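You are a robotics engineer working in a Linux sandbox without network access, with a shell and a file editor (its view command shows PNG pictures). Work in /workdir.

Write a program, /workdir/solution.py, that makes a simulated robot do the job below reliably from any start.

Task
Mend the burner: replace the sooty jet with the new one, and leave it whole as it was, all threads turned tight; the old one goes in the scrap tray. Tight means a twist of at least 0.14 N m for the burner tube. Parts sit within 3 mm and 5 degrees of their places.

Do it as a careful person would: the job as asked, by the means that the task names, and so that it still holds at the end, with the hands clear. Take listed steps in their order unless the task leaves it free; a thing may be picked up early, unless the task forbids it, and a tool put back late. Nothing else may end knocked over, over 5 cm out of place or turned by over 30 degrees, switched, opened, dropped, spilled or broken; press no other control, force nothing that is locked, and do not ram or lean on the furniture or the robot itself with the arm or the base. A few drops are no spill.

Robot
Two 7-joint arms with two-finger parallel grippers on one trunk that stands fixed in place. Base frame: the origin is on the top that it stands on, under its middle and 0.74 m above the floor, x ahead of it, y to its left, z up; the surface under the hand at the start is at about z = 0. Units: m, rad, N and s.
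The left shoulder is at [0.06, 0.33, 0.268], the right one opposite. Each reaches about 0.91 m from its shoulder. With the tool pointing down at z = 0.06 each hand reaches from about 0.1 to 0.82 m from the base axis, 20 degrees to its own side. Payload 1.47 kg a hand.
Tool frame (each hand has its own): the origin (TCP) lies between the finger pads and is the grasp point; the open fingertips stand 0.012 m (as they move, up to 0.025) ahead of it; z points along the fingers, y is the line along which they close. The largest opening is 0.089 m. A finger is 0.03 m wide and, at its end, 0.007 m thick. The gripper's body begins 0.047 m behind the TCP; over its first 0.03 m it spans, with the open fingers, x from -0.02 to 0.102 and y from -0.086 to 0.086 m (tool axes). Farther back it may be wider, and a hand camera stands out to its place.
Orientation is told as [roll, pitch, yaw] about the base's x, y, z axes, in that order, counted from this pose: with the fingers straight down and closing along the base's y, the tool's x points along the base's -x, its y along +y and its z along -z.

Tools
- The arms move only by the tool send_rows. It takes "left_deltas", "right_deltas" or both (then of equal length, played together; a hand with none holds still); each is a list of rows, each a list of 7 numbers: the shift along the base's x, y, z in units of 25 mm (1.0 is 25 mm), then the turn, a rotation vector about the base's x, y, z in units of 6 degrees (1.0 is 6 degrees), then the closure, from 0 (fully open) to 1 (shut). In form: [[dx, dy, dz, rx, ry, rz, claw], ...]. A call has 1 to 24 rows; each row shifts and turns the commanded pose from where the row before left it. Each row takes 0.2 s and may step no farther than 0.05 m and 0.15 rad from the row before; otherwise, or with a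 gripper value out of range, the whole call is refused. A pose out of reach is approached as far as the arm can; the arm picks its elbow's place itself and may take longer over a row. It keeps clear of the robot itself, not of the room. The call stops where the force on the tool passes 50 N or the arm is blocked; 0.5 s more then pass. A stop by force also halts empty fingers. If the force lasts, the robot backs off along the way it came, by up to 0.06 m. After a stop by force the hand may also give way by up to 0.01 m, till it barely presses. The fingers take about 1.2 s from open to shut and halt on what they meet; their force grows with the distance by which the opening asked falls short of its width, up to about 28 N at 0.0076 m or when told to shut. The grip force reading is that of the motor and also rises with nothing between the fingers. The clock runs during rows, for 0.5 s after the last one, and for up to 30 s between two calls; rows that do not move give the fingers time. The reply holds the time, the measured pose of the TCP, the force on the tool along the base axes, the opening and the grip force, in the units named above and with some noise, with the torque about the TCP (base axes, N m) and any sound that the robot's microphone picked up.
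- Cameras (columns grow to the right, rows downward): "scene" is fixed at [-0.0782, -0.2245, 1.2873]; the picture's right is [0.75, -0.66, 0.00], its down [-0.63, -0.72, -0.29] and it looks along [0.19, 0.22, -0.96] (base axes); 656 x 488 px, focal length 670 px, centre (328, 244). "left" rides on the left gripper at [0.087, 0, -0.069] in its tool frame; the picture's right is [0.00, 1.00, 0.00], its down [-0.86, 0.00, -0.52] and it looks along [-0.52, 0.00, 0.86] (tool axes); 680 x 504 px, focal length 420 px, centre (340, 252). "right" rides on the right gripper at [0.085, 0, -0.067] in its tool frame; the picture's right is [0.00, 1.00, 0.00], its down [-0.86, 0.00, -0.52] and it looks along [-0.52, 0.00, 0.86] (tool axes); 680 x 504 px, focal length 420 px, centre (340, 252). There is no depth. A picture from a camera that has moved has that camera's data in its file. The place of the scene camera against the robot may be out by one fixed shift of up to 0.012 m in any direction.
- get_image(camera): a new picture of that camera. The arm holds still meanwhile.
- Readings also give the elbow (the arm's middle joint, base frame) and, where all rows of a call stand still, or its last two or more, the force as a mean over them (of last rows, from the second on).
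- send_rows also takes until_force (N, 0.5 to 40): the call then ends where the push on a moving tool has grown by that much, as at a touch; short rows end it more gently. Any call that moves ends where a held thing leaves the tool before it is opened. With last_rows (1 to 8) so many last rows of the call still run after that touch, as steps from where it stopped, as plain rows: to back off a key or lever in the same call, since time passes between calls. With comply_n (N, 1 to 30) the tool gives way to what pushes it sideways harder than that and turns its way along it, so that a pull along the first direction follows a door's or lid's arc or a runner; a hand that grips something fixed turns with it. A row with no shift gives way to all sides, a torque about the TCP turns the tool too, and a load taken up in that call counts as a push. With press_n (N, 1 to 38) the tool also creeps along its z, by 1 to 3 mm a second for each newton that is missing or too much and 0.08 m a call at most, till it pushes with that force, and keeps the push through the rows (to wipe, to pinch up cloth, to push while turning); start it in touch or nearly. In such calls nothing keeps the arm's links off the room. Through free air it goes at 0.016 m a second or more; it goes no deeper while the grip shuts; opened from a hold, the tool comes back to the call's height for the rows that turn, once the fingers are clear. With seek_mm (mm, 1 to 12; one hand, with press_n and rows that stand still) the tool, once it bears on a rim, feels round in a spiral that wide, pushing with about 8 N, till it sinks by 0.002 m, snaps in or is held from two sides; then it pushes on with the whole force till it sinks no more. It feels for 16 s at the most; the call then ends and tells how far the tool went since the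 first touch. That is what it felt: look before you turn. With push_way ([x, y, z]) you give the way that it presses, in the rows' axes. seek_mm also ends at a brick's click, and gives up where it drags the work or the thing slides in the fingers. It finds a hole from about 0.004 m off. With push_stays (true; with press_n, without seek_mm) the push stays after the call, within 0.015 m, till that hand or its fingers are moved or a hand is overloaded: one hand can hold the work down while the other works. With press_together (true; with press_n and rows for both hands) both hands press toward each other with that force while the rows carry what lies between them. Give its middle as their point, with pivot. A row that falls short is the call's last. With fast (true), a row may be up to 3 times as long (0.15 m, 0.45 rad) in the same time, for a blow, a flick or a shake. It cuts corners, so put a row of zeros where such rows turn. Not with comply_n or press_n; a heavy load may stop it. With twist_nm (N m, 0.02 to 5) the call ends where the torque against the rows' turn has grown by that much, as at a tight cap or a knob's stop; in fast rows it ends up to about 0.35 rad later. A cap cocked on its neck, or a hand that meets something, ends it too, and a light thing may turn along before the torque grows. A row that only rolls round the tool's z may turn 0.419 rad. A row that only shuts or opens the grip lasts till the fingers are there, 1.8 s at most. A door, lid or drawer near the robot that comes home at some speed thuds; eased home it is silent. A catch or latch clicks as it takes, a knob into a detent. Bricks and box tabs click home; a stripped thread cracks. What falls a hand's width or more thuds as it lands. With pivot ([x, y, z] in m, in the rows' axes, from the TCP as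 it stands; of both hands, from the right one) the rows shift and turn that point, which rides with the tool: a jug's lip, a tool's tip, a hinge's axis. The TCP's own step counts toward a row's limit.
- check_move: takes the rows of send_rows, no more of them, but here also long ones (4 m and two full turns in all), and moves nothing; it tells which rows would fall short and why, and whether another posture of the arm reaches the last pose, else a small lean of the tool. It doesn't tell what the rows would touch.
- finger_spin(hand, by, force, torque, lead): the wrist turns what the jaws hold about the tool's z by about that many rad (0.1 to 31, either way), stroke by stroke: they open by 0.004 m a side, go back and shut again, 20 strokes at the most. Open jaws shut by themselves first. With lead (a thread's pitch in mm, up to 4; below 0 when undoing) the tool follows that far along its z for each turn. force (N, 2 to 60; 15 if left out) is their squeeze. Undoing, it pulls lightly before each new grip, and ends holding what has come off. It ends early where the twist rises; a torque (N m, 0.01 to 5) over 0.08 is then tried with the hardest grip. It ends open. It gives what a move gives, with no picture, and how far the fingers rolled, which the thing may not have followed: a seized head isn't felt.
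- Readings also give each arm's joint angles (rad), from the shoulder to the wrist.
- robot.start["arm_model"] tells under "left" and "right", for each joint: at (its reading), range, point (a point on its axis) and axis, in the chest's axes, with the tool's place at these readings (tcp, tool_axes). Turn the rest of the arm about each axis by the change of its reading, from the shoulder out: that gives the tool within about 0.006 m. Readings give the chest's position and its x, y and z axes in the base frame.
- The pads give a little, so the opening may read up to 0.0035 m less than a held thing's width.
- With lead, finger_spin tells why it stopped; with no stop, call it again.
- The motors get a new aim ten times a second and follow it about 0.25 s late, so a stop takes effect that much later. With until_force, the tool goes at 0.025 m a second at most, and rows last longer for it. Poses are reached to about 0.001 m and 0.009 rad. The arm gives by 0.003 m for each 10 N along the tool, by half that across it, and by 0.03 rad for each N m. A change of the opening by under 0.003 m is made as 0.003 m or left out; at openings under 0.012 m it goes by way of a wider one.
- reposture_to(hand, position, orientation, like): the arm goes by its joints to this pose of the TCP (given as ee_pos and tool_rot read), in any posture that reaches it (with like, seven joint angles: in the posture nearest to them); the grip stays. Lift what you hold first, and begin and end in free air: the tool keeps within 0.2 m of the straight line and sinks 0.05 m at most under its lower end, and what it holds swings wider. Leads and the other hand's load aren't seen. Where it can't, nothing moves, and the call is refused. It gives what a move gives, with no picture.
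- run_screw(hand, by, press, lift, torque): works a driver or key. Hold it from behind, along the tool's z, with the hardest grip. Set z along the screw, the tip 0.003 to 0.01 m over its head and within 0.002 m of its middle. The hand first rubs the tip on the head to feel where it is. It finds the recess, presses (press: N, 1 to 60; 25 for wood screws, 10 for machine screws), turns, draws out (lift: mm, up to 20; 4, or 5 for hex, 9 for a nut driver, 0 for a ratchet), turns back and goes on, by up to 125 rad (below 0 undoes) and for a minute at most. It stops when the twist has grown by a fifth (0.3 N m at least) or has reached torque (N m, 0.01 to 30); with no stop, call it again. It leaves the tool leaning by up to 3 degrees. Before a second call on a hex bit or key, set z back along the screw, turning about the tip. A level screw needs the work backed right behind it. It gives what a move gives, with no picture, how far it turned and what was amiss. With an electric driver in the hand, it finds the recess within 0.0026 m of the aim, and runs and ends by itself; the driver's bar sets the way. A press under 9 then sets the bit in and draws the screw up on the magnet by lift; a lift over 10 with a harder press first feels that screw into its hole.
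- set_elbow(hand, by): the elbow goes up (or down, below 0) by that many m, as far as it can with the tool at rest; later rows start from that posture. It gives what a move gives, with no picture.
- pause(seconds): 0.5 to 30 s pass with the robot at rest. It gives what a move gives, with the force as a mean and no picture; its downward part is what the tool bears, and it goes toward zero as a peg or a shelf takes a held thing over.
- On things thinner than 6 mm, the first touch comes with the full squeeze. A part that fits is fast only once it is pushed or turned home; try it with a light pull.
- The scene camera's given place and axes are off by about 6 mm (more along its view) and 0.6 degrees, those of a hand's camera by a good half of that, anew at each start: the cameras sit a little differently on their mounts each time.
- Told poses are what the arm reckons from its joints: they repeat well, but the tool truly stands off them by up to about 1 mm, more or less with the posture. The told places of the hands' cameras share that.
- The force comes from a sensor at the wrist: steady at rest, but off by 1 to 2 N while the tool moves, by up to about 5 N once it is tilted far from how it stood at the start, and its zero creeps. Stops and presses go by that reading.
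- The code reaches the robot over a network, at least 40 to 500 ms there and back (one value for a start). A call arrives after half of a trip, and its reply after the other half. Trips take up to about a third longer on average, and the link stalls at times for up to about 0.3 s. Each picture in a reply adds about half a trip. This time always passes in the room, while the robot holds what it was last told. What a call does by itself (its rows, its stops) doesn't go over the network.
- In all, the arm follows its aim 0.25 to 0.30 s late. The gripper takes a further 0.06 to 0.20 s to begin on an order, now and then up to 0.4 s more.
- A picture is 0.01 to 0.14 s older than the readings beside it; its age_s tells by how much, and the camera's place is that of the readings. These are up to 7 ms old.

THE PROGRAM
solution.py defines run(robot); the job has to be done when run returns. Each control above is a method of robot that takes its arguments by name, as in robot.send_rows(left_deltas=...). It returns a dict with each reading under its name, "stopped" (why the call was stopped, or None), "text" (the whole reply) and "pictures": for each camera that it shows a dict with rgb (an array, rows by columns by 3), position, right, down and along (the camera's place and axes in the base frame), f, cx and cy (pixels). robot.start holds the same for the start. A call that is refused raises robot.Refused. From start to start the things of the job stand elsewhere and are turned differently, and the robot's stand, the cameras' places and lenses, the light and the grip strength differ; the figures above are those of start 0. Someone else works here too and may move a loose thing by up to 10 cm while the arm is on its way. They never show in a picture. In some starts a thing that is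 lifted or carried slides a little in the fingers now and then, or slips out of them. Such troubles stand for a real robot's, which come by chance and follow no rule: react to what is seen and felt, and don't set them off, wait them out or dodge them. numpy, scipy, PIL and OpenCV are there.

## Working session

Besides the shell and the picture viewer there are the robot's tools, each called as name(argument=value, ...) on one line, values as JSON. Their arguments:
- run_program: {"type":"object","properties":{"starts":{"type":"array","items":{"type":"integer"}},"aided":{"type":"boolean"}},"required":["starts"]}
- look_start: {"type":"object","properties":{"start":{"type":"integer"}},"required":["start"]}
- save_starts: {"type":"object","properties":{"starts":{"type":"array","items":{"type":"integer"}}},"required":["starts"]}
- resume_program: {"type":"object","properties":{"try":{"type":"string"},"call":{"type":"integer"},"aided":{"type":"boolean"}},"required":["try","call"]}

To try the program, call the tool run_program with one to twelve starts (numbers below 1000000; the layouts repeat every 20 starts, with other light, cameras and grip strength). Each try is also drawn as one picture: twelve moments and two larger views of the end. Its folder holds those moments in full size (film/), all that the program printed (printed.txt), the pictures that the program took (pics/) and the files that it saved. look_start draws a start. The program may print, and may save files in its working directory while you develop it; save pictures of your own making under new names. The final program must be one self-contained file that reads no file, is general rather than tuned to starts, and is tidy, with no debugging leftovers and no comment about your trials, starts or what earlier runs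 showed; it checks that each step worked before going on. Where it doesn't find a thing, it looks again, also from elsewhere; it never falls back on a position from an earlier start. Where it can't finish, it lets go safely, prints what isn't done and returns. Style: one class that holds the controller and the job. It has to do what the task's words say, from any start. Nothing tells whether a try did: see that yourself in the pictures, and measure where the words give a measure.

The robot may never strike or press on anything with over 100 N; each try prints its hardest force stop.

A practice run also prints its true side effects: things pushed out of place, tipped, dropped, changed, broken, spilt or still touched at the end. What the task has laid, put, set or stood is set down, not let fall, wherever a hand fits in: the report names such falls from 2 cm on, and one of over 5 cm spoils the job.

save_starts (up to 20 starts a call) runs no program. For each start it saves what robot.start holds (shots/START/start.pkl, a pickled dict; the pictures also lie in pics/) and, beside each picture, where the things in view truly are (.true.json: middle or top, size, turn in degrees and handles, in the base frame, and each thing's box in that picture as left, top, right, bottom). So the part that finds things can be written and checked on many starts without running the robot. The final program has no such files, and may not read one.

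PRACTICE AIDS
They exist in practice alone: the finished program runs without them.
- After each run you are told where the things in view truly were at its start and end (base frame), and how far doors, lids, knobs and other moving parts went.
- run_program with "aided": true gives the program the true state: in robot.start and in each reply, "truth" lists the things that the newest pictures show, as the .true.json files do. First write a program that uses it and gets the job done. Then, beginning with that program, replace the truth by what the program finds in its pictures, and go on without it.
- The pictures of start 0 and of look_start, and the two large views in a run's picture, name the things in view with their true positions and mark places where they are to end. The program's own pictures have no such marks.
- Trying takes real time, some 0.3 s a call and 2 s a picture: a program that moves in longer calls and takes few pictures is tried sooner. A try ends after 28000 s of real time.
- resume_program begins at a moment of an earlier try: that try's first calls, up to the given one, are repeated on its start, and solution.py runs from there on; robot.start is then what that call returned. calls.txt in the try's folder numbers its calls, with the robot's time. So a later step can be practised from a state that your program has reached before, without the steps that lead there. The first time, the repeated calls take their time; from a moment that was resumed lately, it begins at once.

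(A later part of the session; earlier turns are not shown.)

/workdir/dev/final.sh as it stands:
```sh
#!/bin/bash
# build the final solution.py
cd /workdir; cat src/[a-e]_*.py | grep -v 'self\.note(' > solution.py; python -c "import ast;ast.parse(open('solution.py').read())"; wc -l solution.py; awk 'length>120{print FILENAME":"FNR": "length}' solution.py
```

```bash
cd /workdir && dev/final.sh && wc -l solution.py && python -m py_compile solution.py && ls
```

```text
1879 solution.py
1879 solution.py
__pycache__
dev
pics
runs
shots
solution.py
src
start0
```

```bash
cd /workdir && cat src/e_job.py
```

```text
# ---------------------------------------------------------------------------------------------
# The robot and its job

# Poses from which the right hand's camera looks over the table, above everything on it.
SURVEY = [(0.30, -0.22, 0.33, -30, 20), (0.30, 0.02, 0.33, -20, 20), (0.26, 0.25, 0.33, -40, 20),
          (0.18, 0.17, 0.33, -110, 20), (0.22, -0.06, 0.33, -110, 20), (0.52, -0.14, 0.33, 180, 15),
          (0.50, 0.03, 0.33, -170, 18), (0.46, 0.19, 0.33, -160, 20)]
PARKED = {"left": (0.25, 0.58, 0.33, -127, 0), "right": (0.33, -0.36, 0.33, 180, 0)}
PARKED_JOINTS = {"left": [-0.9, -0.5, 0.0, 2.25, 0.0, 1.45, 0.0], "right": [-0.1, -0.5, 0.0, 2.25, 0.0, 1.45, 0.0]}
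YAWS = range(0, 360, 30)
LEAST_QUALITY = {"burner": 0.45, "tray": 0.3, "shield": 0.33, "tube": 0.36, "old jet": 0.36, "new jet": 0.36}
TRAY_FLOOR = 0.003
SEARCH_PATTERN = [(0, 0), (0.0015, 0), (0.0015, 180), (0.0015, 90), (0.0015, 270), (0.003, 0), (0.003, 180)]
TIGHT_TORQUE = 0.25
TRIES = 12


class Setback(Exception):
    """A step went wrong and may be tried again, once the parts named have been found anew."""

    def __init__(self, what, *parts):
        super().__init__(what)
        self.parts = parts


class BurnerRepair:
    """The right hand does the work and carries the camera; the left one holds the burner down."""

    def __init__(self, robot):
        self.robot, self.state = robot, robot.start
        self.aim, self.aim_axes = {}, {}
        self.opening = dict.fromkeys(SHOULDERS, FULL_OPENING)
        for hand in SHOULDERS:
            self.sync(hand)
        self.mount, self.grey = np.zeros(6), None
        self.heights = self.room = None
        self.parts = {}
        self.fitted = ["old jet", "tube", "shield"]
        self.held = self.holder = self.grip = self.unloaded = None
        self.vanes, self.screwed_on = None, THREAD_TURN
        self.kept_free = np.zeros((0, 3))
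        self.setbacks, self.chance = 0, np.random.default_rng(0)

    # -- Moving ---------------------------------------------------------------------------------

    def sync(self, hand):
        """Take the measured pose of the hand as its commanded one."""
        self.aim[hand], self.aim_axes[hand] = self.measured(hand)

    def measured(self, hand):
        place = np.array(self.state[f"{hand}_ee_pos"])
        axes = Rotation.from_euler("xyz", self.state[f"{hand}_tool_rot"]).as_matrix() @ POINTING_DOWN
        joints = np.degrees(self.state[f"{hand}_joint angles"])
        roll = (joints[4] + joints[6]) * (1 if hand == "left" else -1)
        about = neutral_yaw(hand, place) + roll
        yaw = about + wrap(bearing(axes[:, 1]) - 90 - about)
        return np.array([*place, yaw, np.degrees(np.arctan2(axes[2, 0], -axes[2, 2]))]), axes

    def row(self, hand, shift=(0, 0, 0), turn=(0, 0, 0)):
        return [*(np.array(shift) / 0.025).tolist(), *(np.array(turn) / 6).tolist(),
                float(1 - self.opening[hand] / FULL_OPENING)]

    def rows_along(self, hand, path):
        rows, place, axes = [], self.aim[hand][:3], self.aim_axes[hand]
        for pose in path:
            turn = Rotation.from_matrix(hand_axes(pose) @ axes.T).as_rotvec(degrees=True)
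            rows.append(self.row(hand, pose[:3] - place, turn))
            place, axes = pose[:3], hand_axes(pose)
        return rows

    def send(self, hand, rows, **options):
        """Play the rows and tell whether they all ran. Losing the held part is a setback."""
        self.state = self.robot.send_rows(**{f"{hand}_deltas": rows}, **options)
        if self.held and not self.grips(self.holder, self.held):
            self.sync(hand)
            lost, self.held = self.held, None
            self.parts[lost] = carried(self.aim[self.holder], self.grip)
            if lost in self.fitted:
                self.fitted.remove(lost)
            raise Setback(f"the {lost} slipped out of the fingers", lost)
        return not self.state["stopped"]

    def grips(self, hand, name):
        least, most = np.array(HANDLING[name]["widths"]) + JET_EXCESS * self.grip[3] / 90 * np.array([0.5, 1])
        return least < self.state[f"{hand}_opening"] < most and "left the tool" not in self.state["text"]

    def follow(self, hand, goals, step=0.04, **options):
        """Go straight from goal to goal, and tell whether the hand has arrived."""
        brisk = not options and not self.held and self.aim[hand][2] > 0.2 and min(goal[2] for goal in goals) > 0.2
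        path = interpolate([self.aim[hand], *goals], step, 15 if brisk else 7.5)
        for first in range(0, len(path), 24):
            part = path[first:first + 24]
            ran = self.send(hand, self.rows_along(hand, part), **({"fast": True} if brisk else options))
            self.aim[hand], self.aim_axes[hand] = part[-1], hand_axes(part[-1])
            gap = self.measured(hand)[0] - part[-1]
            if not ran or np.linalg.norm(gap[:3]) > 0.012 or np.abs(gap[3:]).max() > 6:
                self.sync(hand)
                return False
        return True

    def move(self, hand, *goals, step=0.04):
        """Go through free air from goal to goal, and make up for what the hand is off at the last."""
        if not self.follow(hand, goals, step):
            raise Setback(f"the {hand} hand did not get where it was sent")
        if np.linalg.norm((self.measured(hand)[0] - goals[-1])[:3]) > 0.0009:
            self.sync(hand)
            if goals[-1][2] < 0.22:
                self.follow(hand, goals[-1:])

    def feel(self, hand, goal, force=3.0, step=0.004):
        """Go gently toward the goal until something is touched; returns the distance left."""
        self.follow(hand, [goal], step, until_force=force)
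        return np.linalg.norm((goal - self.aim[hand])[:3])

    def roll(self, angle, rate=22.0, **options):
        """Turn the right hand about its own axis, anticlockwise as seen from above."""
        count = int(np.ceil(abs(angle) / rate))
        turn = -self.aim_axes["right"][:, 2] * angle / count
        ran = self.send("right", [self.row("right", turn=turn)] * count, **options)
        self.sync("right")
        return ran

    def press(self, force, seconds=1.0, **options):
        """Press straight down with the right hand, giving way sideways."""
        options = options or {"comply_n": 2}
        self.send("right", [self.row("right")] * round(seconds / 0.2), press_n=force, push_way=[0, 0, -1], **options)
        self.sync("right")

    def set_opening(self, hand, opening):
        self.opening[hand] = opening
        self.send(hand, [self.row(hand)])

    def release(self, hand, name):
        """Open the fingers just wide enough to clear the part."""
        self.held = None
        self.set_opening(hand, self.open_for(name))
        self.sync(hand)

    def open_for(self, name):
        return HANDLING[name]["opening"] + JET_EXCESS * self.grip[3] / 90

    # -- Keeping clear --------------------------------------------------------------------------

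    def gap(self, points, ignore=()):
        """How near the points come to anything that stands on the table."""
        cells = np.clip(np.round((points - ROOM_CORNER) / CELL).astype(int), 0, np.array(self.room.shape) - 1)
        fixed = self.room[tuple(cells.T)] + np.maximum(points[:, 2] - CELL * self.room.shape[2], 0)
        return min([fixed.min()] + [distance_to_part(points, name, pose) for name, pose in self.everything().items()
                                    if name not in ignore and name != self.held])

    def everything(self):
        return {**self.parts, **{name: seated(name, self.parts["burner"]) for name in self.fitted}}

    def clearance(self, path, opening, ignore=(), loaded=False, hand="right"):
        """How near a hand, and what it holds, comes to the table's things along the path."""
        shape = hand_points(opening)
        points = np.array([shape @ hand_axes(pose).T + pose[:3] for pose in path])
        over_table = points[:, shape[:, 2] < -0.02, 2].min()
        points = [points.reshape(-1, 3)]
        if loaded:
            points.append(np.vstack([piece for pose in path for piece in placed(self.held, carried(pose, self.grip))]))
            over_table = min(over_table, points[1][:, 2].min())
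        wrists = np.vstack([wrist_middles(hand, pose) for pose in path])
        return min(over_table, self.gap(np.vstack(points), ignore), self.gap(wrists) - WRIST_RADIUS)

    def crossing(self, hand, opening, start, goal):
        """Both poses, raised as little as lets the hand go straight from the one to the other."""
        loaded = self.holder == hand and self.held is not None
        opening = self.open_for(self.held) if loaded else max(opening, 0.028)

        def room(path):
            return np.inf if self.room is None else self.clearance(path, opening, (), loaded, hand)

        at_ends = min(max(room([raised(pose, up)]) for up in (0, 0.05, 0.1)) for pose in (start, goal))
        for height in np.arange(max(min(start[2], goal[2]), 0.05), 0.41, 0.01):
            ends = [raised(pose, max(height - pose[2], 0)) for pose in (start, goal)]
            if room([ends[0], *interpolate(ends, 0.012, 8)]) > np.clip(at_ends - 0.002, 0.006, 0.014):
                break
        return ends

    def route(self, hand, goal, opening):
        """A low way to the goal that is clear of everything, and on which the hand turns away from the robot."""
        start, crossing = self.aim[hand], functools.partial(self.crossing, hand, opening)
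        if apart(start, goal) < 0.05 and abs(goal - start)[3:].max() < 20:
            return [*crossing(start, goal), goal]
        leaving, arriving = crossing(start, in_the_open(start)), crossing(in_the_open(goal), goal)
        return [*leaving, *crossing(leaving[1], arriving[0]), *arriving, goal]

    def travel(self, hand, goal):
        """Go to the goal by a clear way, and see that the elbow stays up and the forearm high over the table."""
        self.move(hand, *self.route(hand, unwound(hand, goal), self.opening[hand]))
        sunk = highest_elbow(hand, wrist_middles(hand, goal)[1])[2] - self.state[f"{hand}_elbow"][2]
        if sunk > 0.04:
            self.state = self.robot.set_elbow(hand=hand, by=float(sunk - 0.01))
            self.sync(hand)

    def reaches(self, hand, opening, *goals):
        """Whether the hand can travel to the first of the goals and go straight on to the others."""
        return self.can_follow(hand, opening, *self.route(hand, goals[0], opening), *goals)

    def can_follow(self, hand, opening, *goals):
        paths = (interpolate([self.aim[hand], *goals], 0.12 * scale, 40 * scale) for scale in (1, 2, 4))
        rows = self.rows_along(hand, next(path for path in paths if len(path) <= 24))
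        rows = [[*row[:6], float(1 - opening / FULL_OPENING)] for row in rows]
        return "every row is in reach" in self.robot.check_move(**{f"{hand}_deltas": rows})["text"]

    def back_out(self, hand):
        """Lean and shift a low hand, if the robot's own body keeps it from going straight up."""
        start, loaded = self.aim[hand], self.holder == hand and self.held is not None
        if start[2] > 0.2 or self.can_follow(hand, self.opening[hand], raised(start, 0.12)):
            return
        opening = self.open_for(self.held) if loaded else self.opening[hand]
        goals = [start + [*(far * toward(way)[:2]), 0.01, 0, lean] for far, way, lean in itertools.product(
            (0, 0.03, 0.06), range(0, 360, 45), (0, 20, -20)) if (far or not way) and abs(start[4] + lean) < 50]
        least = min(self.clearance([start], opening, (), loaded, hand) - 0.003, 0.004)
        for goal in sorted(goals, key=lambda goal: 4 * crowding(goal) + apart(goal, start) + abs(goal[4]) / 1000):
            way = [goal, raised(goal, 0.12)]
            if (self.clearance(interpolate([start, *way], 0.012, 8), opening, (), loaded, hand) > least
                    and self.can_follow(hand, opening, *way)):
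                self.follow(hand, way, step=0.02)
                return

    def rank(self, hand, poses, openings, ignore=(), costs=0.0, least=0.002):
        """The numbers of the poses that are clear, also from above, the best first.

        After setbacks the ranking is shaken a little, so that other ways get their turn.
        """
        ranked = []
        for index, (opening, cost) in enumerate(np.broadcast(openings, costs + np.zeros(len(poses)))):
            pose = unwound(hand, poses[index])
            twist = abs(pose[3] - neutral_yaw(hand, pose))
            if twist < 168 and (room := self.clearance([pose], opening, ignore, hand=hand)) > least:
                above = self.clearance([raised(pose, up) for up in (0.02, 0.05, 0.1)], opening, ignore, hand=hand)
                room = min(room, above)
                cost += abs(pose[3] - self.aim[hand][3]) + 4 * max(twist - 130, 0)
                cost += 20000 * max(0.015 - room, 0) + 60000 * max(0.002 - room, 0)
                cost += 10000 * (crowding(pose) + stretch(hand, pose))
                cost += 40 * self.setbacks * self.chance.random()
                if above > max(least, -0.006):
                    ranked.append((cost, index))
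        return [index for _, index in sorted(ranked)]

    def choose(self, hand, poses, openings, hover=0.0, ignore=(), costs=0.0, least=0.002):
        """The best of the poses that is clear and in reach."""
        for index in self.rank(hand, poses, openings, ignore, costs, least)[:40]:
            pose = unwound(hand, poses[index])
            if self.reaches(hand, np.broadcast_to(openings, len(poses))[index], raised(pose, hover), pose):
                return pose
        return None

    def free_spots(self, radius, count, avoided=()):
        """Bare places near the burner, away from the avoided points, with room for a thing of this radius."""
        ground = GROUND[::2, ::2].reshape(-1, 3)
        taken = [GROUND[self.heights > 0], *avoided] + [
            np.vstack([*placed(name, pose), pose[:3]]) for name, pose in self.everything().items() if name != self.held]
        room = cKDTree(np.vstack(taken)[:, :2]).query(ground[:, :2])[0] - radius
        ground, room = ground[room > 0.012, :2], room[room > 0.012]
        right, left, pole, burner = (np.linalg.norm(ground - place[:2], axis=1) for place in (
            SHOULDERS["right"], SHOULDERS["left"], np.zeros(2), self.parts["burner"]))
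        cost = burner + 4 * np.maximum([0.03 - room, 0.27 - right, right - 0.6, 0.27 - left, 0.17 - pole], 0).sum(0)
        spots = []
        for spot in ground[np.argsort(cost)]:
            if len(spots) < count and all(apart(spot, other) > 0.028 for other in spots):
                spots.append(np.append(spot, 0.0))
        return spots

    # -- Looking --------------------------------------------------------------------------------

    def look(self):
        """A picture from the right hand, its fingers masked."""
        pose, axes = self.measured("right")
        view = make_view(self.robot.get_image(camera="right")["pictures"]["right"], self.mount, (pose[:3], axes))
< truncated lines 275-826 >
...art, height)], step=0.003)
            self.state = self.robot.pause(seconds=0.5)
            self.note("weight", None, None, self.unloaded - self.state["right_wrist_force"][2])
            if self.unloaded - self.state["right_wrist_force"][2] > 5.5:
                self.follow("right", [start], step=0.002)
                return False
        return True

    def take_off_tube(self):
        if "tube" in self.fitted:
            low, high = self.roll_range()
            if self.held:
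                self.regrip_tube(low)
            elif not self.pick("tube", [(low, 0)]):
                raise Setback("the hand does not get at the tube")
            for _ in range(int(2 * THREAD_TURN / (high - low + 1)) + 2):
                self.press(10)
                before = self.aim["right"][3]
                self.loosen(high)
                self.screwed_on -= self.aim["right"][3] - before
                self.press(1)
                if self.screwed_on < -30 and self.lifts_free():
                    break
                self.regrip_tube(low)
            else:
                raise Setback("the tube does not come off")
            self.grip = grip_of("tube", self.aim["right"], raised(seated("tube", self.parts["burner"]), 0.020))
            self.fitted.remove("tube")
        self.clear_away("tube")

    def get_over_old_jet(self):
        """Bring the right hand over the jet; returns the side from which the left one is to come, and the grip."""
        name = "old jet"
        for side in self.holding_sides():
            grasps = [grasp_pose(name, seated(name, self.parts["burner"]), side + turn, -12) for turn in (0, 15, 30)]
            grasp = self.choose("right", grasps, HANDLING[name]["opening"], 0.08, self.own(name), least=-0.005)
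            if grasp is not None:
                self.travel("right", raised(grasp, 0.08))
                if self.reaches("left", FULL_OPENING, self.holding_down(side, 0.16), self.holding_down(side)):
                    return side, grasp
        raise Setback("the hands do not get at the old jet")

    def pull_old_jet(self):
        """Draw the jet out of its socket while the left hand holds the burner down."""
        name = "old jet"
        self.opening.update(right=HANDLING[name]["opening"], left=FULL_OPENING)
        side, grasp = self.get_over_old_jet()
        self.travel("left", self.holding_down(side, 0.16))
        self.move("left", self.holding_down(side, 0.07))
        self.confirm("burner", [self.look()])
        self.move("left", self.holding_down(side, 0.045))
        if self.feel("left", self.holding_down(side), force=4, step=0.005) > 0.004:
            raise Setback("the left hand met something on its way to the burner", "burner")
        self.set_opening("left", 0.0)
        if not 0.070 < self.state["left_opening"] < 0.083:
            raise Setback("the left hand missed the burner", "burner")
        self.move("right", raised(grasp, 0.04))
        self.confirm("burner", [self.look()], span=0.005)
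        jet = seated(name, self.parts["burner"])
        self.close_on(name, jet, grasp_pose(name, jet, *grasp[3:]))
        self.move("right", raised(self.aim["right"], 0.03), step=0.004)
        self.fitted.remove(name)
        self.withdraw_left()
        self.confirm("burner", [self.look()])

    def scrap_old_jet(self):
        name = "old jet"
        if name in self.fitted:
            if self.held:
                self.release("right", name)
            self.pull_old_jet()
        elif not self.held:
            if self.in_tray(self.parts[name]):
                return
            if not self.pick(name, self.ways_to_lift(name)):
                self.lay_anew(name)
                raise Setback("the old jet had to be laid anew")

        tray = self.parts["tray"]
        poses = [raised(self.resting(tray, yaw, tilt), TRAY_FLOOR)
                 for tilt in (0, -12, 15, -24, 30, 45) for yaw in YAWS]
        goal = self.choose("right", poses, self.open_for(name), 0.04, ("tray",), [3 * abs(pose[4]) for pose in poses])
        if goal is None:
            raise Setback("the hand does not get at the tray")
        self.travel("right", raised(goal, 0.04))
        self.confirm("tray", [self.look()], span=0.012)
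        goal[:2] += (self.parts["tray"] - tray)[:2]
        self.move("right", raised(goal, 0.02))
        self.feel("right", raised(goal, -0.012), force=2.5, step=0.003)
        self.release("right", name)
        self.move("right", raised(self.aim["right"], 0.06))
        self.parts[name], quality = match_at_rest([self.look()], self.grey, name, self.parts["tray"], TRAY_FLOOR, 0.03)
        self.note("in tray", name, self.parts[name], quality)
        if quality < LEAST_QUALITY[name] or not self.in_tray(self.parts[name]):
            raise Setback("the old jet is not seen in the tray", name)

    def peck(self, seat, force):
        """Press the held jet down toward this pose of the hand; returns by how much its foot ends off that."""
        foot = (carried(seat, self.grip)[:3] - HALF_LENGTH[self.held] * UP - seat[:3]) @ hand_axes(seat)
        above, here = raised(seat, 0.015), self.aim["right"]
        self.move("right", raised(here, max(above[2] - here[2], 0)), above, step=0.005)
        self.feel("right", seat, step=0.002)
        self.press(force, 1.4)
        self.press(1)
        off = self.aim["right"][:3] - seat[:3] + (self.aim_axes["right"] - hand_axes(seat)) @ foot
        self.note("depth", None, None, 1000 * off[2])
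        return off

    def find_socket(self, seat):
        """Feel the rim with the held jet, then peck about; tells whether the jet is in so deep that it will stay."""
        def beside(far, way):
            return seat + [*(far * toward(seat[3] + way)), 0, 0]

        rim = self.peck(beside(0.0065, 90), 3)[2]
        for far, way in SEARCH_PATTERN if 0.007 < rim < 0.0135 else ():
            aim = beside(far, way)
            for force, enough in ((10, 0.0044), (12, 0.0042), (13, 0.0040)):
                off = self.peck(aim, force)
                if rim - off[2] > enough:
                    return rim - off[2] < 0.007 and np.hypot(*off[:2]) < 0.004
                if rim - off[2] < 0.0014:
                    break
                aim[:2] += off[:2]
        return False

    def start_new_jet(self):
        """Stand the new jet in the mouth of the socket."""
        name = "new jet"
        self.take_to_stand(name)
        if not self.find_socket(self.line_up(range(0, 360, 15), hover=0.026)):
            self.move("right", raised(self.aim["right"], 0.03), step=0.005)
            self.lay_anew(name)
            raise Setback("the new jet did not find its socket", "burner")
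        self.release("right", name)
        self.move("right", raised(self.aim["right"], 0.04))
        del self.parts[name]
        self.fitted.append(name)

    def fit_new_jet(self):
        """Press the jet home, with the pads across the way in which the arm gives, so that it stays straight."""
        name = "new jet"
        if name not in self.fitted:
            self.start_new_jet()
        hover, opening = 0.045, HANDLING[name]["opening"]
        jet, turns = seated(name, self.parts["burner"]), np.arange(-165, 166, 15)
        grasp = self.choose("right", [grasp_pose(name, jet, neutral_yaw("right", jet) + turn, 0) for turn in turns],
                            opening, hover, self.own(name), costs=12.0 * abs(abs(turns) - 90))
        if grasp is None:
            raise Setback("the hand does not get at the new jet")
        self.opening["right"] = opening
        self.travel("right", raised(grasp, hover))
        height = self.seen_height(name)
        if height > 0.011:
            height = self.felt_height(name)
            self.set_opening("right", opening)
        jet = raised(seated(name, self.parts["burner"]), height)
        self.close_on(name, jet, grasp_pose(name, jet, grasp[3], 0))
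        for force in (13, 17, 22, 28):
            self.press(force, 1.6)
            if "snap" in self.state["text"]:
                break
        self.press(1)
        self.release("right", name)
        self.move("right", raised(grasp, hover))
        self.confirm("burner", [self.look()])
        if self.felt_height(name) > 0.002:
            raise Setback("the new jet is not home")

    def felt_height(self, name):
        """How far above its seat a jet stands, by a touch of the shut fingers on its top."""
        top = SEAT[name] + HALF_LENGTH[name] + fingertip_reach(0)
        touch = np.array([*self.parts["burner"][:2], top, *self.aim["right"][3:]])
        self.set_opening("right", 0.0)
        self.move("right", raised(touch, 0.016))
        self.feel("right", raised(touch, -0.005), force=2.5, step=0.002)
        height = self.aim["right"][2] - top
        self.note("felt", None, None, height * 1000)
        self.move("right", raised(touch, 0.025))
        if not -0.003 < height < 0.011:
            raise Setback(f"the {name} does not stand in its socket", name)
        return height

    def seen_height(self, name):
        """How far above its seat a picture from where the hand is shows a part."""
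        view = self.look()
        self.confirm("burner", [view])
        return self.height_in_seat(name, [view])

    def screw_on_tube(self):
        low, high = self.roll_range()
        if "tube" not in self.fitted:
            self.take_from_above("tube")
            seat = self.line_up(np.arange(high, low, -45), hover=0.050)
            self.move("right", raised(seat, 0.03))
            self.feel("right", seat, step=0.003)
            self.press(10)
            if self.aim["right"][2] - seat[2] > 0.008:
                self.press(10, seek_mm=4)
            del self.parts["tube"]
            self.fitted.append("tube")
            self.screwed_on = 0.0
        elif not self.held and not self.pick("tube", [(high, 0)]):
            raise Setback("the hand does not get at the tube")
        self.press(10)
        for _ in range(int(3 * THREAD_TURN / (high - low + 1)) + 24):
            before, easy = self.aim["right"][3], THREAD_TURN - 110 - self.screwed_on
            if before - low < 5:
                self.press(1, 0.6)
                self.regrip_tube(high)
                self.press(10)
                continue
            angle, rate = (easy, 18) if easy > 20 else (110, 5)
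            free = self.roll(-min(angle, before - low), rate, press_n=10, comply_n=2, twist_nm=0.08)
            tight = not free and self.tighten(low - 25)
            self.screwed_on = min(self.screwed_on + before - self.aim["right"][3], THREAD_TURN)
            if tight:
                break
        self.press(1)
        self.release("right", "tube")
        self.move("right", raised(self.aim["right"], 0.05))
        if not tight or self.seen_height("tube") > 0.0028 or self.screwed_on < THREAD_TURN - 400:
            self.take_off_tube()
            raise Setback("the tube did not go home on its thread")

    def tighten(self, limit):
        """Turn on in small steps while reading the twist; tells whether the tube is tight."""
        torques = [0.0]
        while len(torques) < 14 and self.aim["right"][3] > limit:
            self.roll(-3, press_n=10, comply_n=2)
            torques.append(self.state["right_ft_torque"][2])
            if torques[-1] >= TIGHT_TORQUE and torques[-2] >= 0.15:
                self.note("torques", torques)
                return True
        self.note("torques", torques)
        return len(torques) == 14 and min(torques[-4:]) >= 0.18

    def put_shield_back(self):
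        name = "shield"
        if name in self.fitted:
            return
        self.take_from_above(name)
        yaw = self.aim["right"][3] + wrap(self.vanes - self.parts[name][3], 120)
        seat = self.line_up([yaw, yaw + 120, yaw - 120], hover=0.105)
        self.move("right", raised(seat, 0.098))
        self.feel("right", raised(seat, -0.004), step=0.005)
        self.press(4)
        if self.aim["right"][2] - seat[2] > 0.003:
            self.press(8, seek_mm=5)
        self.press(1)
        self.release("right", name)
        self.move("right", raised(self.aim["right"], 0.07))
        del self.parts[name]
        self.fitted.append(name)
        if self.seen_height(name) > 0.0025:
            raise Setback("the shield is not home", name)

    # -- The job --------------------------------------------------------------------------------

    def attempt(self, step, part):
        """Do a step with a part; after a setback, find again what is missing and take the step up where it stands."""
        missing = []
        for self.setbacks in range(TRIES):
            try:
                if self.setbacks:
                    self.withdraw_left()
                    self.back_out("right")
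                if self.parts and self.held not in self.fitted:
                    for hand in SHOULDERS:
                        self.straighten(hand)
                    if self.setbacks and not missing:
                        self.regroup()
                while missing:
                    self.find(missing[-1])
                    missing.pop()
                if self.held not in (None, part):
                    self.stand_aside()
                step()
                return True
            except (Setback, self.robot.Refused) as setback:
                print(f"Setback: {setback}.")
                missing += [name for name in getattr(setback, "parts", ()) if name not in missing]
        return False

    def leave(self):
        """Put down what is still held, and take both hands away."""
        moves = [self.withdraw_left,
                 lambda: self.back_out("right"),
                 lambda: self.held and self.held not in self.fitted and self.stand_aside(),
                 lambda: self.held and self.let_go(),
                 lambda: self.move("right", raised(self.aim["right"], 0.33 - self.aim["right"][2]))]
        for move in moves:
            with contextlib.suppress(Setback, self.robot.Refused):
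                move()

    def run(self):
        steps = [("look over the table", self.survey, None),
                 ("see how the new jet lies", self.look_at_new_jet, None),
                 ("take the wind shield off", self.take_off_shield, "shield"),
                 ("unscrew the burner tube", self.take_off_tube, "tube"),
                 ("put the sooty jet in the scrap tray", self.scrap_old_jet, "old jet"),
                 ("fit the new jet", self.fit_new_jet, "new jet"),
                 ("screw the burner tube on tight", self.screw_on_tube, "tube"),
                 ("put the wind shield back", self.put_shield_back, "shield")]
        while steps and self.attempt(*steps[0][1:]):
            steps.pop(0)
        self.leave()
        print("Not done: " + "; ".join(step[0] for step in steps) + "." if steps else "The burner is mended.")


def run(robot):
    BurnerRepair(robot).run()
```

run_program(starts=[284,285,286,287,288,289,290,291,292,293,294,295])

```text
start 284: the program ran to its end; ended at 407 s after 274 calls; force stops 0; side effects: none; picture: runs/084_start284/film.png
truly, at the start (base frame, m): wind shield middle [0.285, 0.045, 0.109], turned -90.0 degrees; burner tube middle [0.285, 0.045, 0.104], turned -90.0 degrees; scrap tray top [0.215, 0.205, 0.004], turned -90.0 degrees; burner leaflet middle [0.53, 0.017, 0.133], turned -85.0 degrees; bench burner middle [0.285, 0.045, 0.038], turned -90.0 degrees; small gas can middle [0.265, -0.235, 0.07], turned -90.0 degrees; scrap tray middle [0.215, 0.205, 0.009], turned -90.0 degrees
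truly, at the end (base frame, m): wind shield middle [0.283, 0.044, 0.109], turned -90.0 degrees; burner tube middle [0.283, 0.043, 0.104], turned 150.0 degrees; sooty jet middle [0.209, 0.231, 0.01], turned 38.0 degrees; scrap tray top [0.215, 0.205, 0.004], turned -90.0 degrees; bench burner middle [0.283, 0.043, 0.038], turned -90.0 degrees; burner leaflet middle [0.53, 0.017, 0.133], turned -85.0 degrees; scrap tray middle [0.215, 0.205, 0.009], turned -90.0 degrees; small gas can middle [0.265, -0.235, 0.07], turned -90.0 degrees
The burner is mended.

start 285: the program ran to its end; ended at 365 s after 257 calls; force stops 0; side effects: none; picture: runs/084_start285/film.png
truly, at the start (base frame, m): wind shield middle [0.335, 0.045, 0.109], turned -90.0 degrees; new jet middle [0.366, -0.158, 0.006], turned 160.0 degrees; burner tube middle [0.335, 0.045, 0.104], turned -90.0 degrees; scrap tray top [0.21, -0.001, 0.004], turned 19.0 degrees; burner leaflet middle [0.583, 0.115, 0.133], turned -81.0 degrees; small gas can middle [0.315, -0.235, 0.07], turned -90.0 degrees; bench burner middle [0.335, 0.045, 0.038], turned -90.0 degrees; thumbtack middle [0.245, -0.315, 0.016], turned -90.0 degrees; thumbtack middle [0.245, -0.355, 0.016], turned -90.0 degrees; scrap tray middle [0.21, -0.001, 0.009], turned 19.0 degrees; thumbtack middle [0.245, -0.395, 0.016], turned -90.0 degrees; middling adapter nozzle middle [0.245, -0.44, 0.02], turned -90.0 degrees
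truly, at the end (base frame, m): wind shield middle [0.332, 0.045, 0.109], turned -90.0 degrees; burner tube middle [0.333, 0.044, 0.104], turned 153.0 degrees; sooty jet middle [0.188, 0.01, 0.01], turned -151.0 degrees; scrap tray top [0.21, -0.001, 0.004], turned 19.0 degrees; bench burner middle [0.333, 0.044, 0.038], turned -90.0 degrees; scrap tray middle [0.21, -0.001, 0.009], turned 19.0 degrees; burner leaflet middle [0.583, 0.115, 0.133], turned -81.0 degrees; small gas can middle [0.315, -0.235, 0.07], turned -90.0 degrees
The burner is mended.

start 286: the program ran to its end; ended at 780 s after 628 calls; force stops 0; side effects: none; picture: runs/084_start286/film.png
truly, at the start (base frame, m): wind shield middle [0.335, 0.145, 0.109], turned -90.0 degrees; new jet middle [0.066, 0.158, 0.006], turned 38.0 degrees; burner tube middle [0.335, 0.145, 0.104], turned -90.0 degrees; scrap tray top [0.265, 0.305, 0.004], turned -90.0 degrees; burner leaflet middle [0.509, 0.117, 0.133], turned -89.0 degrees; small gas can middle [0.315, -0.135, 0.07], turned -90.0 degrees; bench burner middle [0.335, 0.145, 0.038], turned -90.0 degrees; scrap tray middle [0.265, 0.305, 0.009], turned -90.0 degrees
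truly, at the end (base frame, m): wind shield middle [0.335, 0.145, 0.109], turned -90.0 degrees; burner tube middle [0.335, 0.144, 0.104], turned -34.0 degrees; sooty jet middle [0.265, 0.307, 0.019], turned -90.0 degrees; scrap tray top [0.265, 0.305, 0.004], turned -90.0 degrees; burner leaflet middle [0.509, 0.117, 0.133], turned -89.0 degrees; bench burner middle [0.335, 0.144, 0.038], turned -88.0 degrees; scrap tray middle [0.265, 0.305, 0.009], turned -90.0 degrees; small gas can middle [0.315, -0.135, 0.07], turned -90.0 degrees
Setback: the tube slipped out of the fingers.
The burner is mended.

start 287: the program ran to its end; ended at 531 s after 344 calls; force stops 0; side effects: none; picture: runs/084_start287/film.png
truly, at the start (base frame, m): wind shield middle [0.335, 0.145, 0.109], turned -90.0 degrees; new jet middle [0.083, 0.141, 0.006], turned 170.0 degrees; burner tube middle [0.335, 0.145, 0.104], turned -90.0 degrees; scrap tray top [0.265, 0.305, 0.004], turned -90.0 degrees; burner leaflet middle [0.561, 0.114, 0.133], turned -90.0 degrees; small gas can middle [0.315, -0.135, 0.07], turned -90.0 degrees; bench burner middle [0.335, 0.145, 0.038], turned -90.0 degrees; scrap tray middle [0.265, 0.305, 0.009], turned -90.0 degrees; refill leaflet middle [0.614, -0.345, 0.133], turned -90.0 degrees
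truly, at the end (base frame, m): wind shield middle [0.334, 0.143, 0.109], turned -90.0 degrees; burner tube middle [0.334, 0.142, 0.104], turned 102.0 degrees; sooty jet middle [0.264, 0.306, 0.019], turned -90.0 degrees; scrap tray top [0.265, 0.306, 0.004], turned -90.0 degrees; bench burner middle [0.334, 0.142, 0.038], turned -89.0 degrees; burner leaflet middle [0.561, 0.114, 0.133], turned -90.0 degrees; scrap tray middle [0.265, 0.306, 0.009], turned -90.0 degrees; small gas can middle [0.315, -0.135, 0.07], turned -90.0 degrees
Setback: the new jet is not where it was.
The burner is mended.

start 288: the program ran to its end; ended at 544 s after 322 calls; force stops 0; side effects: none; picture: runs/084_start288/film.png
truly, at the start (base frame, m): wind shield middle [0.285, 0.045, 0.109], turned -90.0 degrees; new jet middle [0.239, -0.144, 0.006], turned -164.0 degrees; burner tube middle [0.285, 0.045, 0.104], turned -90.0 degrees; scrap tray top [0.215, 0.205, 0.004], turned -90.0 degrees; burner leaflet middle [0.567, 0.129, 0.133], turned -86.0 degrees; small gas can middle [0.265, -0.235, 0.07], turned -90.0 degrees; bench burner middle [0.285, 0.045, 0.038], turned -90.0 degrees; scrap tray middle [0.215, 0.205, 0.009], turned -90.0 degrees; thumbtack middle [0.195, -0.355, 0.016], turned -90.0 degrees
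truly, at the end (base frame, m): wind shield middle [0.286, 0.045, 0.109], turned -90.0 degrees; burner tube middle [0.286, 0.044, 0.104], turned -60.0 degrees; sooty jet middle [0.216, 0.228, 0.01], turned 19.0 degrees; scrap tray top [0.215, 0.205, 0.004], turned -90.0 degrees; bench burner middle [0.286, 0.044, 0.038], turned -90.0 degrees; scrap tray middle [0.215, 0.205, 0.009], turned -90.0 degrees; burner leaflet middle [0.567, 0.129, 0.133], turned -86.0 degrees; small gas can middle [0.265, -0.235, 0.07], turned -90.0 degrees
Setback: the tube slipped out of the fingers.
The burner is mended.

start 289: the program ran to its end; ended at 429 s after 269 calls; force stops 0; side effects: none; picture: runs/084_start289/film.png
truly, at the start (base frame, m): wind shield middle [0.235, 0.145, 0.109], turned -90.0 degrees; new jet middle [0.208, 0.053, 0.006], turned -87.0 degrees; burner tube middle [0.235, 0.145, 0.104], turned -90.0 degrees; scrap tray top [0.105, 0.101, 0.004], turned 51.0 degrees; burner leaflet middle [0.477, 0.26, 0.133], turned -84.0 degrees; small gas can middle [0.215, -0.135, 0.07], turned -90.0 degrees; bench burner middle [0.235, 0.145, 0.038], turned -90.0 degrees; scrap tray middle [0.105, 0.101, 0.009], turned 51.0 degrees
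truly, at the end (base frame, m): wind shield middle [0.235, 0.143, 0.109], turned -90.0 degrees; burner tube middle [0.235, 0.143, 0.104], turned 99.0 degrees; sooty jet middle [0.079, 0.093, 0.01], turned 89.0 degrees; scrap tray top [0.105, 0.101, 0.004], turned 51.0 degrees; bench burner middle [0.235, 0.143, 0.038], turned -90.0 degrees; scrap tray middle [0.105, 0.101, 0.009], turned 51.0 degrees; burner leaflet middle [0.477, 0.26, 0.133], turned -84.0 degrees; small gas can middle [0.215, -0.135, 0.07], turned -90.0 degrees
The burner is mended.

start 290: the program ran to its end; ended at 442 s after 287 calls; force stops 0; side effects: none; picture: runs/084_start290/film.png
truly, at the start (base frame, m): wind shield middle [0.335, 0.095, 0.109], turned -90.0 degrees; new jet middle [0.387, -0.098, 0.006], turned -118.0 degrees; burner tube middle [0.335, 0.095, 0.104], turned -90.0 degrees; scrap tray top [0.208, 0.05, 0.004], turned -112.0 degrees; small gas can middle [0.315, -0.185, 0.07], turned -90.0 degrees; burner leaflet middle [0.567, 0.069, 0.133], turned -75.0 degrees; bench burner middle [0.335, 0.095, 0.038], turned -90.0 degrees; thumbtack middle [0.245, -0.265, 0.016], turned -90.0 degrees; scrap tray middle [0.208, 0.05, 0.009], turned -112.0 degrees; refill leaflet middle [0.614, -0.395, 0.133], turned -90.0 degrees; thumbtack middle [0.245, -0.305, 0.016], turned -90.0 degrees; thumbtack middle [0.245, -0.345, 0.016], turned -90.0 degrees
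truly, at the end (base frame, m): wind shield middle [0.335, 0.094, 0.109], turned -89.0 degrees; new jet middle [0.334, 0.094, 0.081], turned -63.0 degrees; burner tube middle [0.334, 0.094, 0.104], turned 140.0 degrees; sooty jet middle [0.194, 0.07, 0.01], turned -171.0 degrees; scrap tray top [0.208, 0.05, 0.004], turned -112.0 degrees; bench burner middle [0.334, 0.094, 0.038], turned -90.0 degrees; burner leaflet middle [0.567, 0.069, 0.133], turned -75.0 degrees; scrap tray middle [0.208, 0.05, 0.009], turned -112.0 degrees; small gas can middle [0.315, -0.185, 0.07], turned -90.0 degrees
Setback: the new jet is not where it was.
The burner is mended.

start 291: the program ran to its end; ended at 405 s after 252 calls; force stops 0; side effects: none; picture: runs/084_start291/film.png
truly, at the start (base frame, m): wind shield middle [0.285, 0.045, 0.109], turned -90.0 degrees; new jet middle [0.19, 0.121, 0.006], turned -23.0 degrees; burner tube middle [0.285, 0.045, 0.104], turned -90.0 degrees; scrap tray top [0.215, 0.205, 0.004], turned -90.0 degrees; burner leaflet middle [0.531, 0.095, 0.133], turned -86.0 degrees; bench burner middle [0.285, 0.045, 0.038], turned -90.0 degrees; small gas can middle [0.265, -0.235, 0.07], turned -90.0 degrees; scrap tray middle [0.215, 0.205, 0.009], turned -90.0 degrees
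truly, at the end (base frame, m): wind shield middle [0.284, 0.043, 0.109], turned -90.0 degrees; burner tube middle [0.283, 0.043, 0.104], turned 101.0 degrees; sooty jet middle [0.193, 0.216, 0.01], turned -140.0 degrees; scrap tray top [0.215, 0.206, 0.004], turned -90.0 degrees; bench burner middle [0.283, 0.043, 0.038], turned -89.0 degrees; burner leaflet middle [0.531, 0.095, 0.133], turned -86.0 degrees; scrap tray middle [0.215, 0.206, 0.009], turned -90.0 degrees; small gas can middle [0.265, -0.235, 0.07], turned -90.0 degrees
The burner is mended.

start 292: the program ran to its end; ended at 499 s after 272 calls; force stops 0; side effects: none; picture: runs/084_start292/film.png
truly, at the start (base frame, m): wind shield middle [0.335, 0.095, 0.109], turned -90.0 degrees; new jet middle [0.237, 0.054, 0.006], turned 161.0 degrees; burner tube middle [0.335, 0.095, 0.104], turned -90.0 degrees; scrap tray top [0.265, 0.255, 0.004], turned -90.0 degrees; burner leaflet middle [0.523, 0.201, 0.133], turned -94.0 degrees; scrap tray middle [0.265, 0.255, 0.009], turned -90.0 degrees; small gas can middle [0.315, -0.185, 0.07], turned -90.0 degrees; bench burner middle [0.335, 0.095, 0.038], turned -90.0 degrees
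truly, at the end (base frame, m): wind shield middle [0.334, 0.091, 0.109], turned -90.0 degrees; burner tube middle [0.334, 0.092, 0.104], turned 121.0 degrees; sooty jet middle [0.245, 0.265, 0.01], turned -136.0 degrees; scrap tray top [0.265, 0.255, 0.004], turned -90.0 degrees; bench burner middle [0.334, 0.092, 0.038], turned -90.0 degrees; burner leaflet middle [0.523, 0.201, 0.133], turned -94.0 degrees; scrap tray middle [0.265, 0.255, 0.009], turned -90.0 degrees; small gas can middle [0.315, -0.185, 0.07], turned -90.0 degrees
The burner is mended.

start 293: the program ran to its end; ended at 1908 s after 1415 calls; force stops 0; side effects: none; picture: runs/084_start293/film.png
truly, at the start (base frame, m): wind shield middle [0.235, 0.145, 0.109], turned -90.0 degrees; new jet middle [0.274, -0.005, 0.006], turned 81.0 degrees; burner tube middle [0.235, 0.145, 0.104], turned -90.0 degrees; scrap tray top [0.091, 0.091, 0.004], turned 80.0 degrees; burner leaflet middle [0.433, 0.249, 0.133], turned -100.0 degrees; small gas can middle [0.215, -0.135, 0.07], turned -90.0 degrees; bench burner middle [0.235, 0.145, 0.038], turned -90.0 degrees; refill leaflet middle [0.514, -0.345, 0.133], turned -90.0 degrees
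truly, at the end (base frame, m): wind shield middle [0.25, -0.05, 0.051], turned -114.0 degrees; new jet middle [0.274, -0.005, 0.006], turned 81.0 degrees; burner tube middle [0.243, 0.133, 0.11], turned -3.0 degrees; scrap tray top [0.091, 0.091, 0.004], turned 80.0 degrees; bench burner middle [0.234, 0.144, 0.038], turned -89.0 degrees; burner leaflet middle [0.433, 0.249, 0.133], turned -100.0 degrees; scrap tray middle [0.091, 0.091, 0.009], turned 80.0 degrees; small gas can middle [0.215, -0.135, 0.07], turned -90.0 degrees
Setback: the tube slipped out of the fingers.
Setback: the tube was not found.
Setback: the tube was not found.
Setback: the tube was not found.
Setback: the tube was not found.
Setback: the tube was not found.
Setback: the tube was not found.
Setback: the tube was not found.
Setback: the tube was not found.
Setback: the tube was not found.
Setback: the tube was not found.
Setback: the tube was not found.
Not done: unscrew the burner tube; put the sooty jet in the scrap tray; fit the new jet; screw the burner tube on tight; put the wind shield back.

start 294: the program ran to its end; ended at 422 s after 285 calls; force stops 0; side effects: none; picture: runs/084_start294/film.png
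truly, at the start (base frame, m): wind shield middle [0.335, 0.095, 0.109], turned -90.0 degrees; new jet middle [0.119, -0.002, 0.006], turned 72.0 degrees; burner tube middle [0.335, 0.095, 0.104], turned -90.0 degrees; scrap tray top [0.265, 0.255, 0.004], turned -90.0 degrees; burner leaflet middle [0.572, 0.075, 0.133], turned -106.0 degrees; bench burner middle [0.335, 0.095, 0.038], turned -90.0 degrees; scrap tray middle [0.265, 0.255, 0.009], turned -90.0 degrees; small gas can middle [0.315, -0.185, 0.07], turned -90.0 degrees
truly, at the end (base frame, m): wind shield middle [0.335, 0.094, 0.109], turned 150.0 degrees; burner tube middle [0.334, 0.094, 0.104], turned 160.0 degrees; sooty jet middle [0.25, 0.269, 0.01], turned -149.0 degrees; scrap tray top [0.265, 0.255, 0.004], turned -90.0 degrees; bench burner middle [0.334, 0.094, 0.038], turned -90.0 degrees; burner leaflet middle [0.572, 0.075, 0.133], turned -106.0 degrees; scrap tray middle [0.265, 0.255, 0.009], turned -90.0 degrees; small gas can middle [0.315, -0.185, 0.07], turned -90.0 degrees
The burner is mended.

start 295: the program ran to its end; ended at 438 s after 285 calls; force stops 0; side effects: none; picture: runs/084_start295/film.png
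truly, at the start (base frame, m): wind shield middle [0.335, 0.145, 0.109], turned -90.0 degrees; new jet middle [0.299, 0.23, 0.006], turned -76.0 degrees; burner tube middle [0.335, 0.145, 0.104], turned -90.0 degrees; scrap tray top [0.265, 0.305, 0.004], turned -90.0 degrees; burner leaflet middle [0.579, 0.108, 0.133], turned -92.0 degrees; small gas can middle [0.315, -0.135, 0.07], turned -90.0 degrees; bench burner middle [0.335, 0.145, 0.038], turned -90.0 degrees; scrap tray middle [0.265, 0.305, 0.009], turned -90.0 degrees; thumbtack middle [0.245, -0.215, 0.016], turned -90.0 degrees; refill leaflet middle [0.614, -0.345, 0.133], turned -90.0 degrees; thumbtack middle [0.245, -0.255, 0.016], turned -90.0 degrees
truly, at the end (base frame, m): wind shield middle [0.333, 0.144, 0.109], turned -90.0 degrees; new jet middle [0.334, 0.144, 0.081], turned -60.0 degrees; burner tube middle [0.334, 0.144, 0.104], turned 100.0 degrees; sooty jet middle [0.264, 0.305, 0.019], turned -90.0 degrees; scrap tray top [0.265, 0.305, 0.004], turned -90.0 degrees; bench burner middle [0.334, 0.144, 0.038], turned -90.0 degrees; burner leaflet middle [0.579, 0.108, 0.133], turned -92.0 degrees; scrap tray middle [0.265, 0.305, 0.009], turned -90.0 degrees
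The burner is mended.
```

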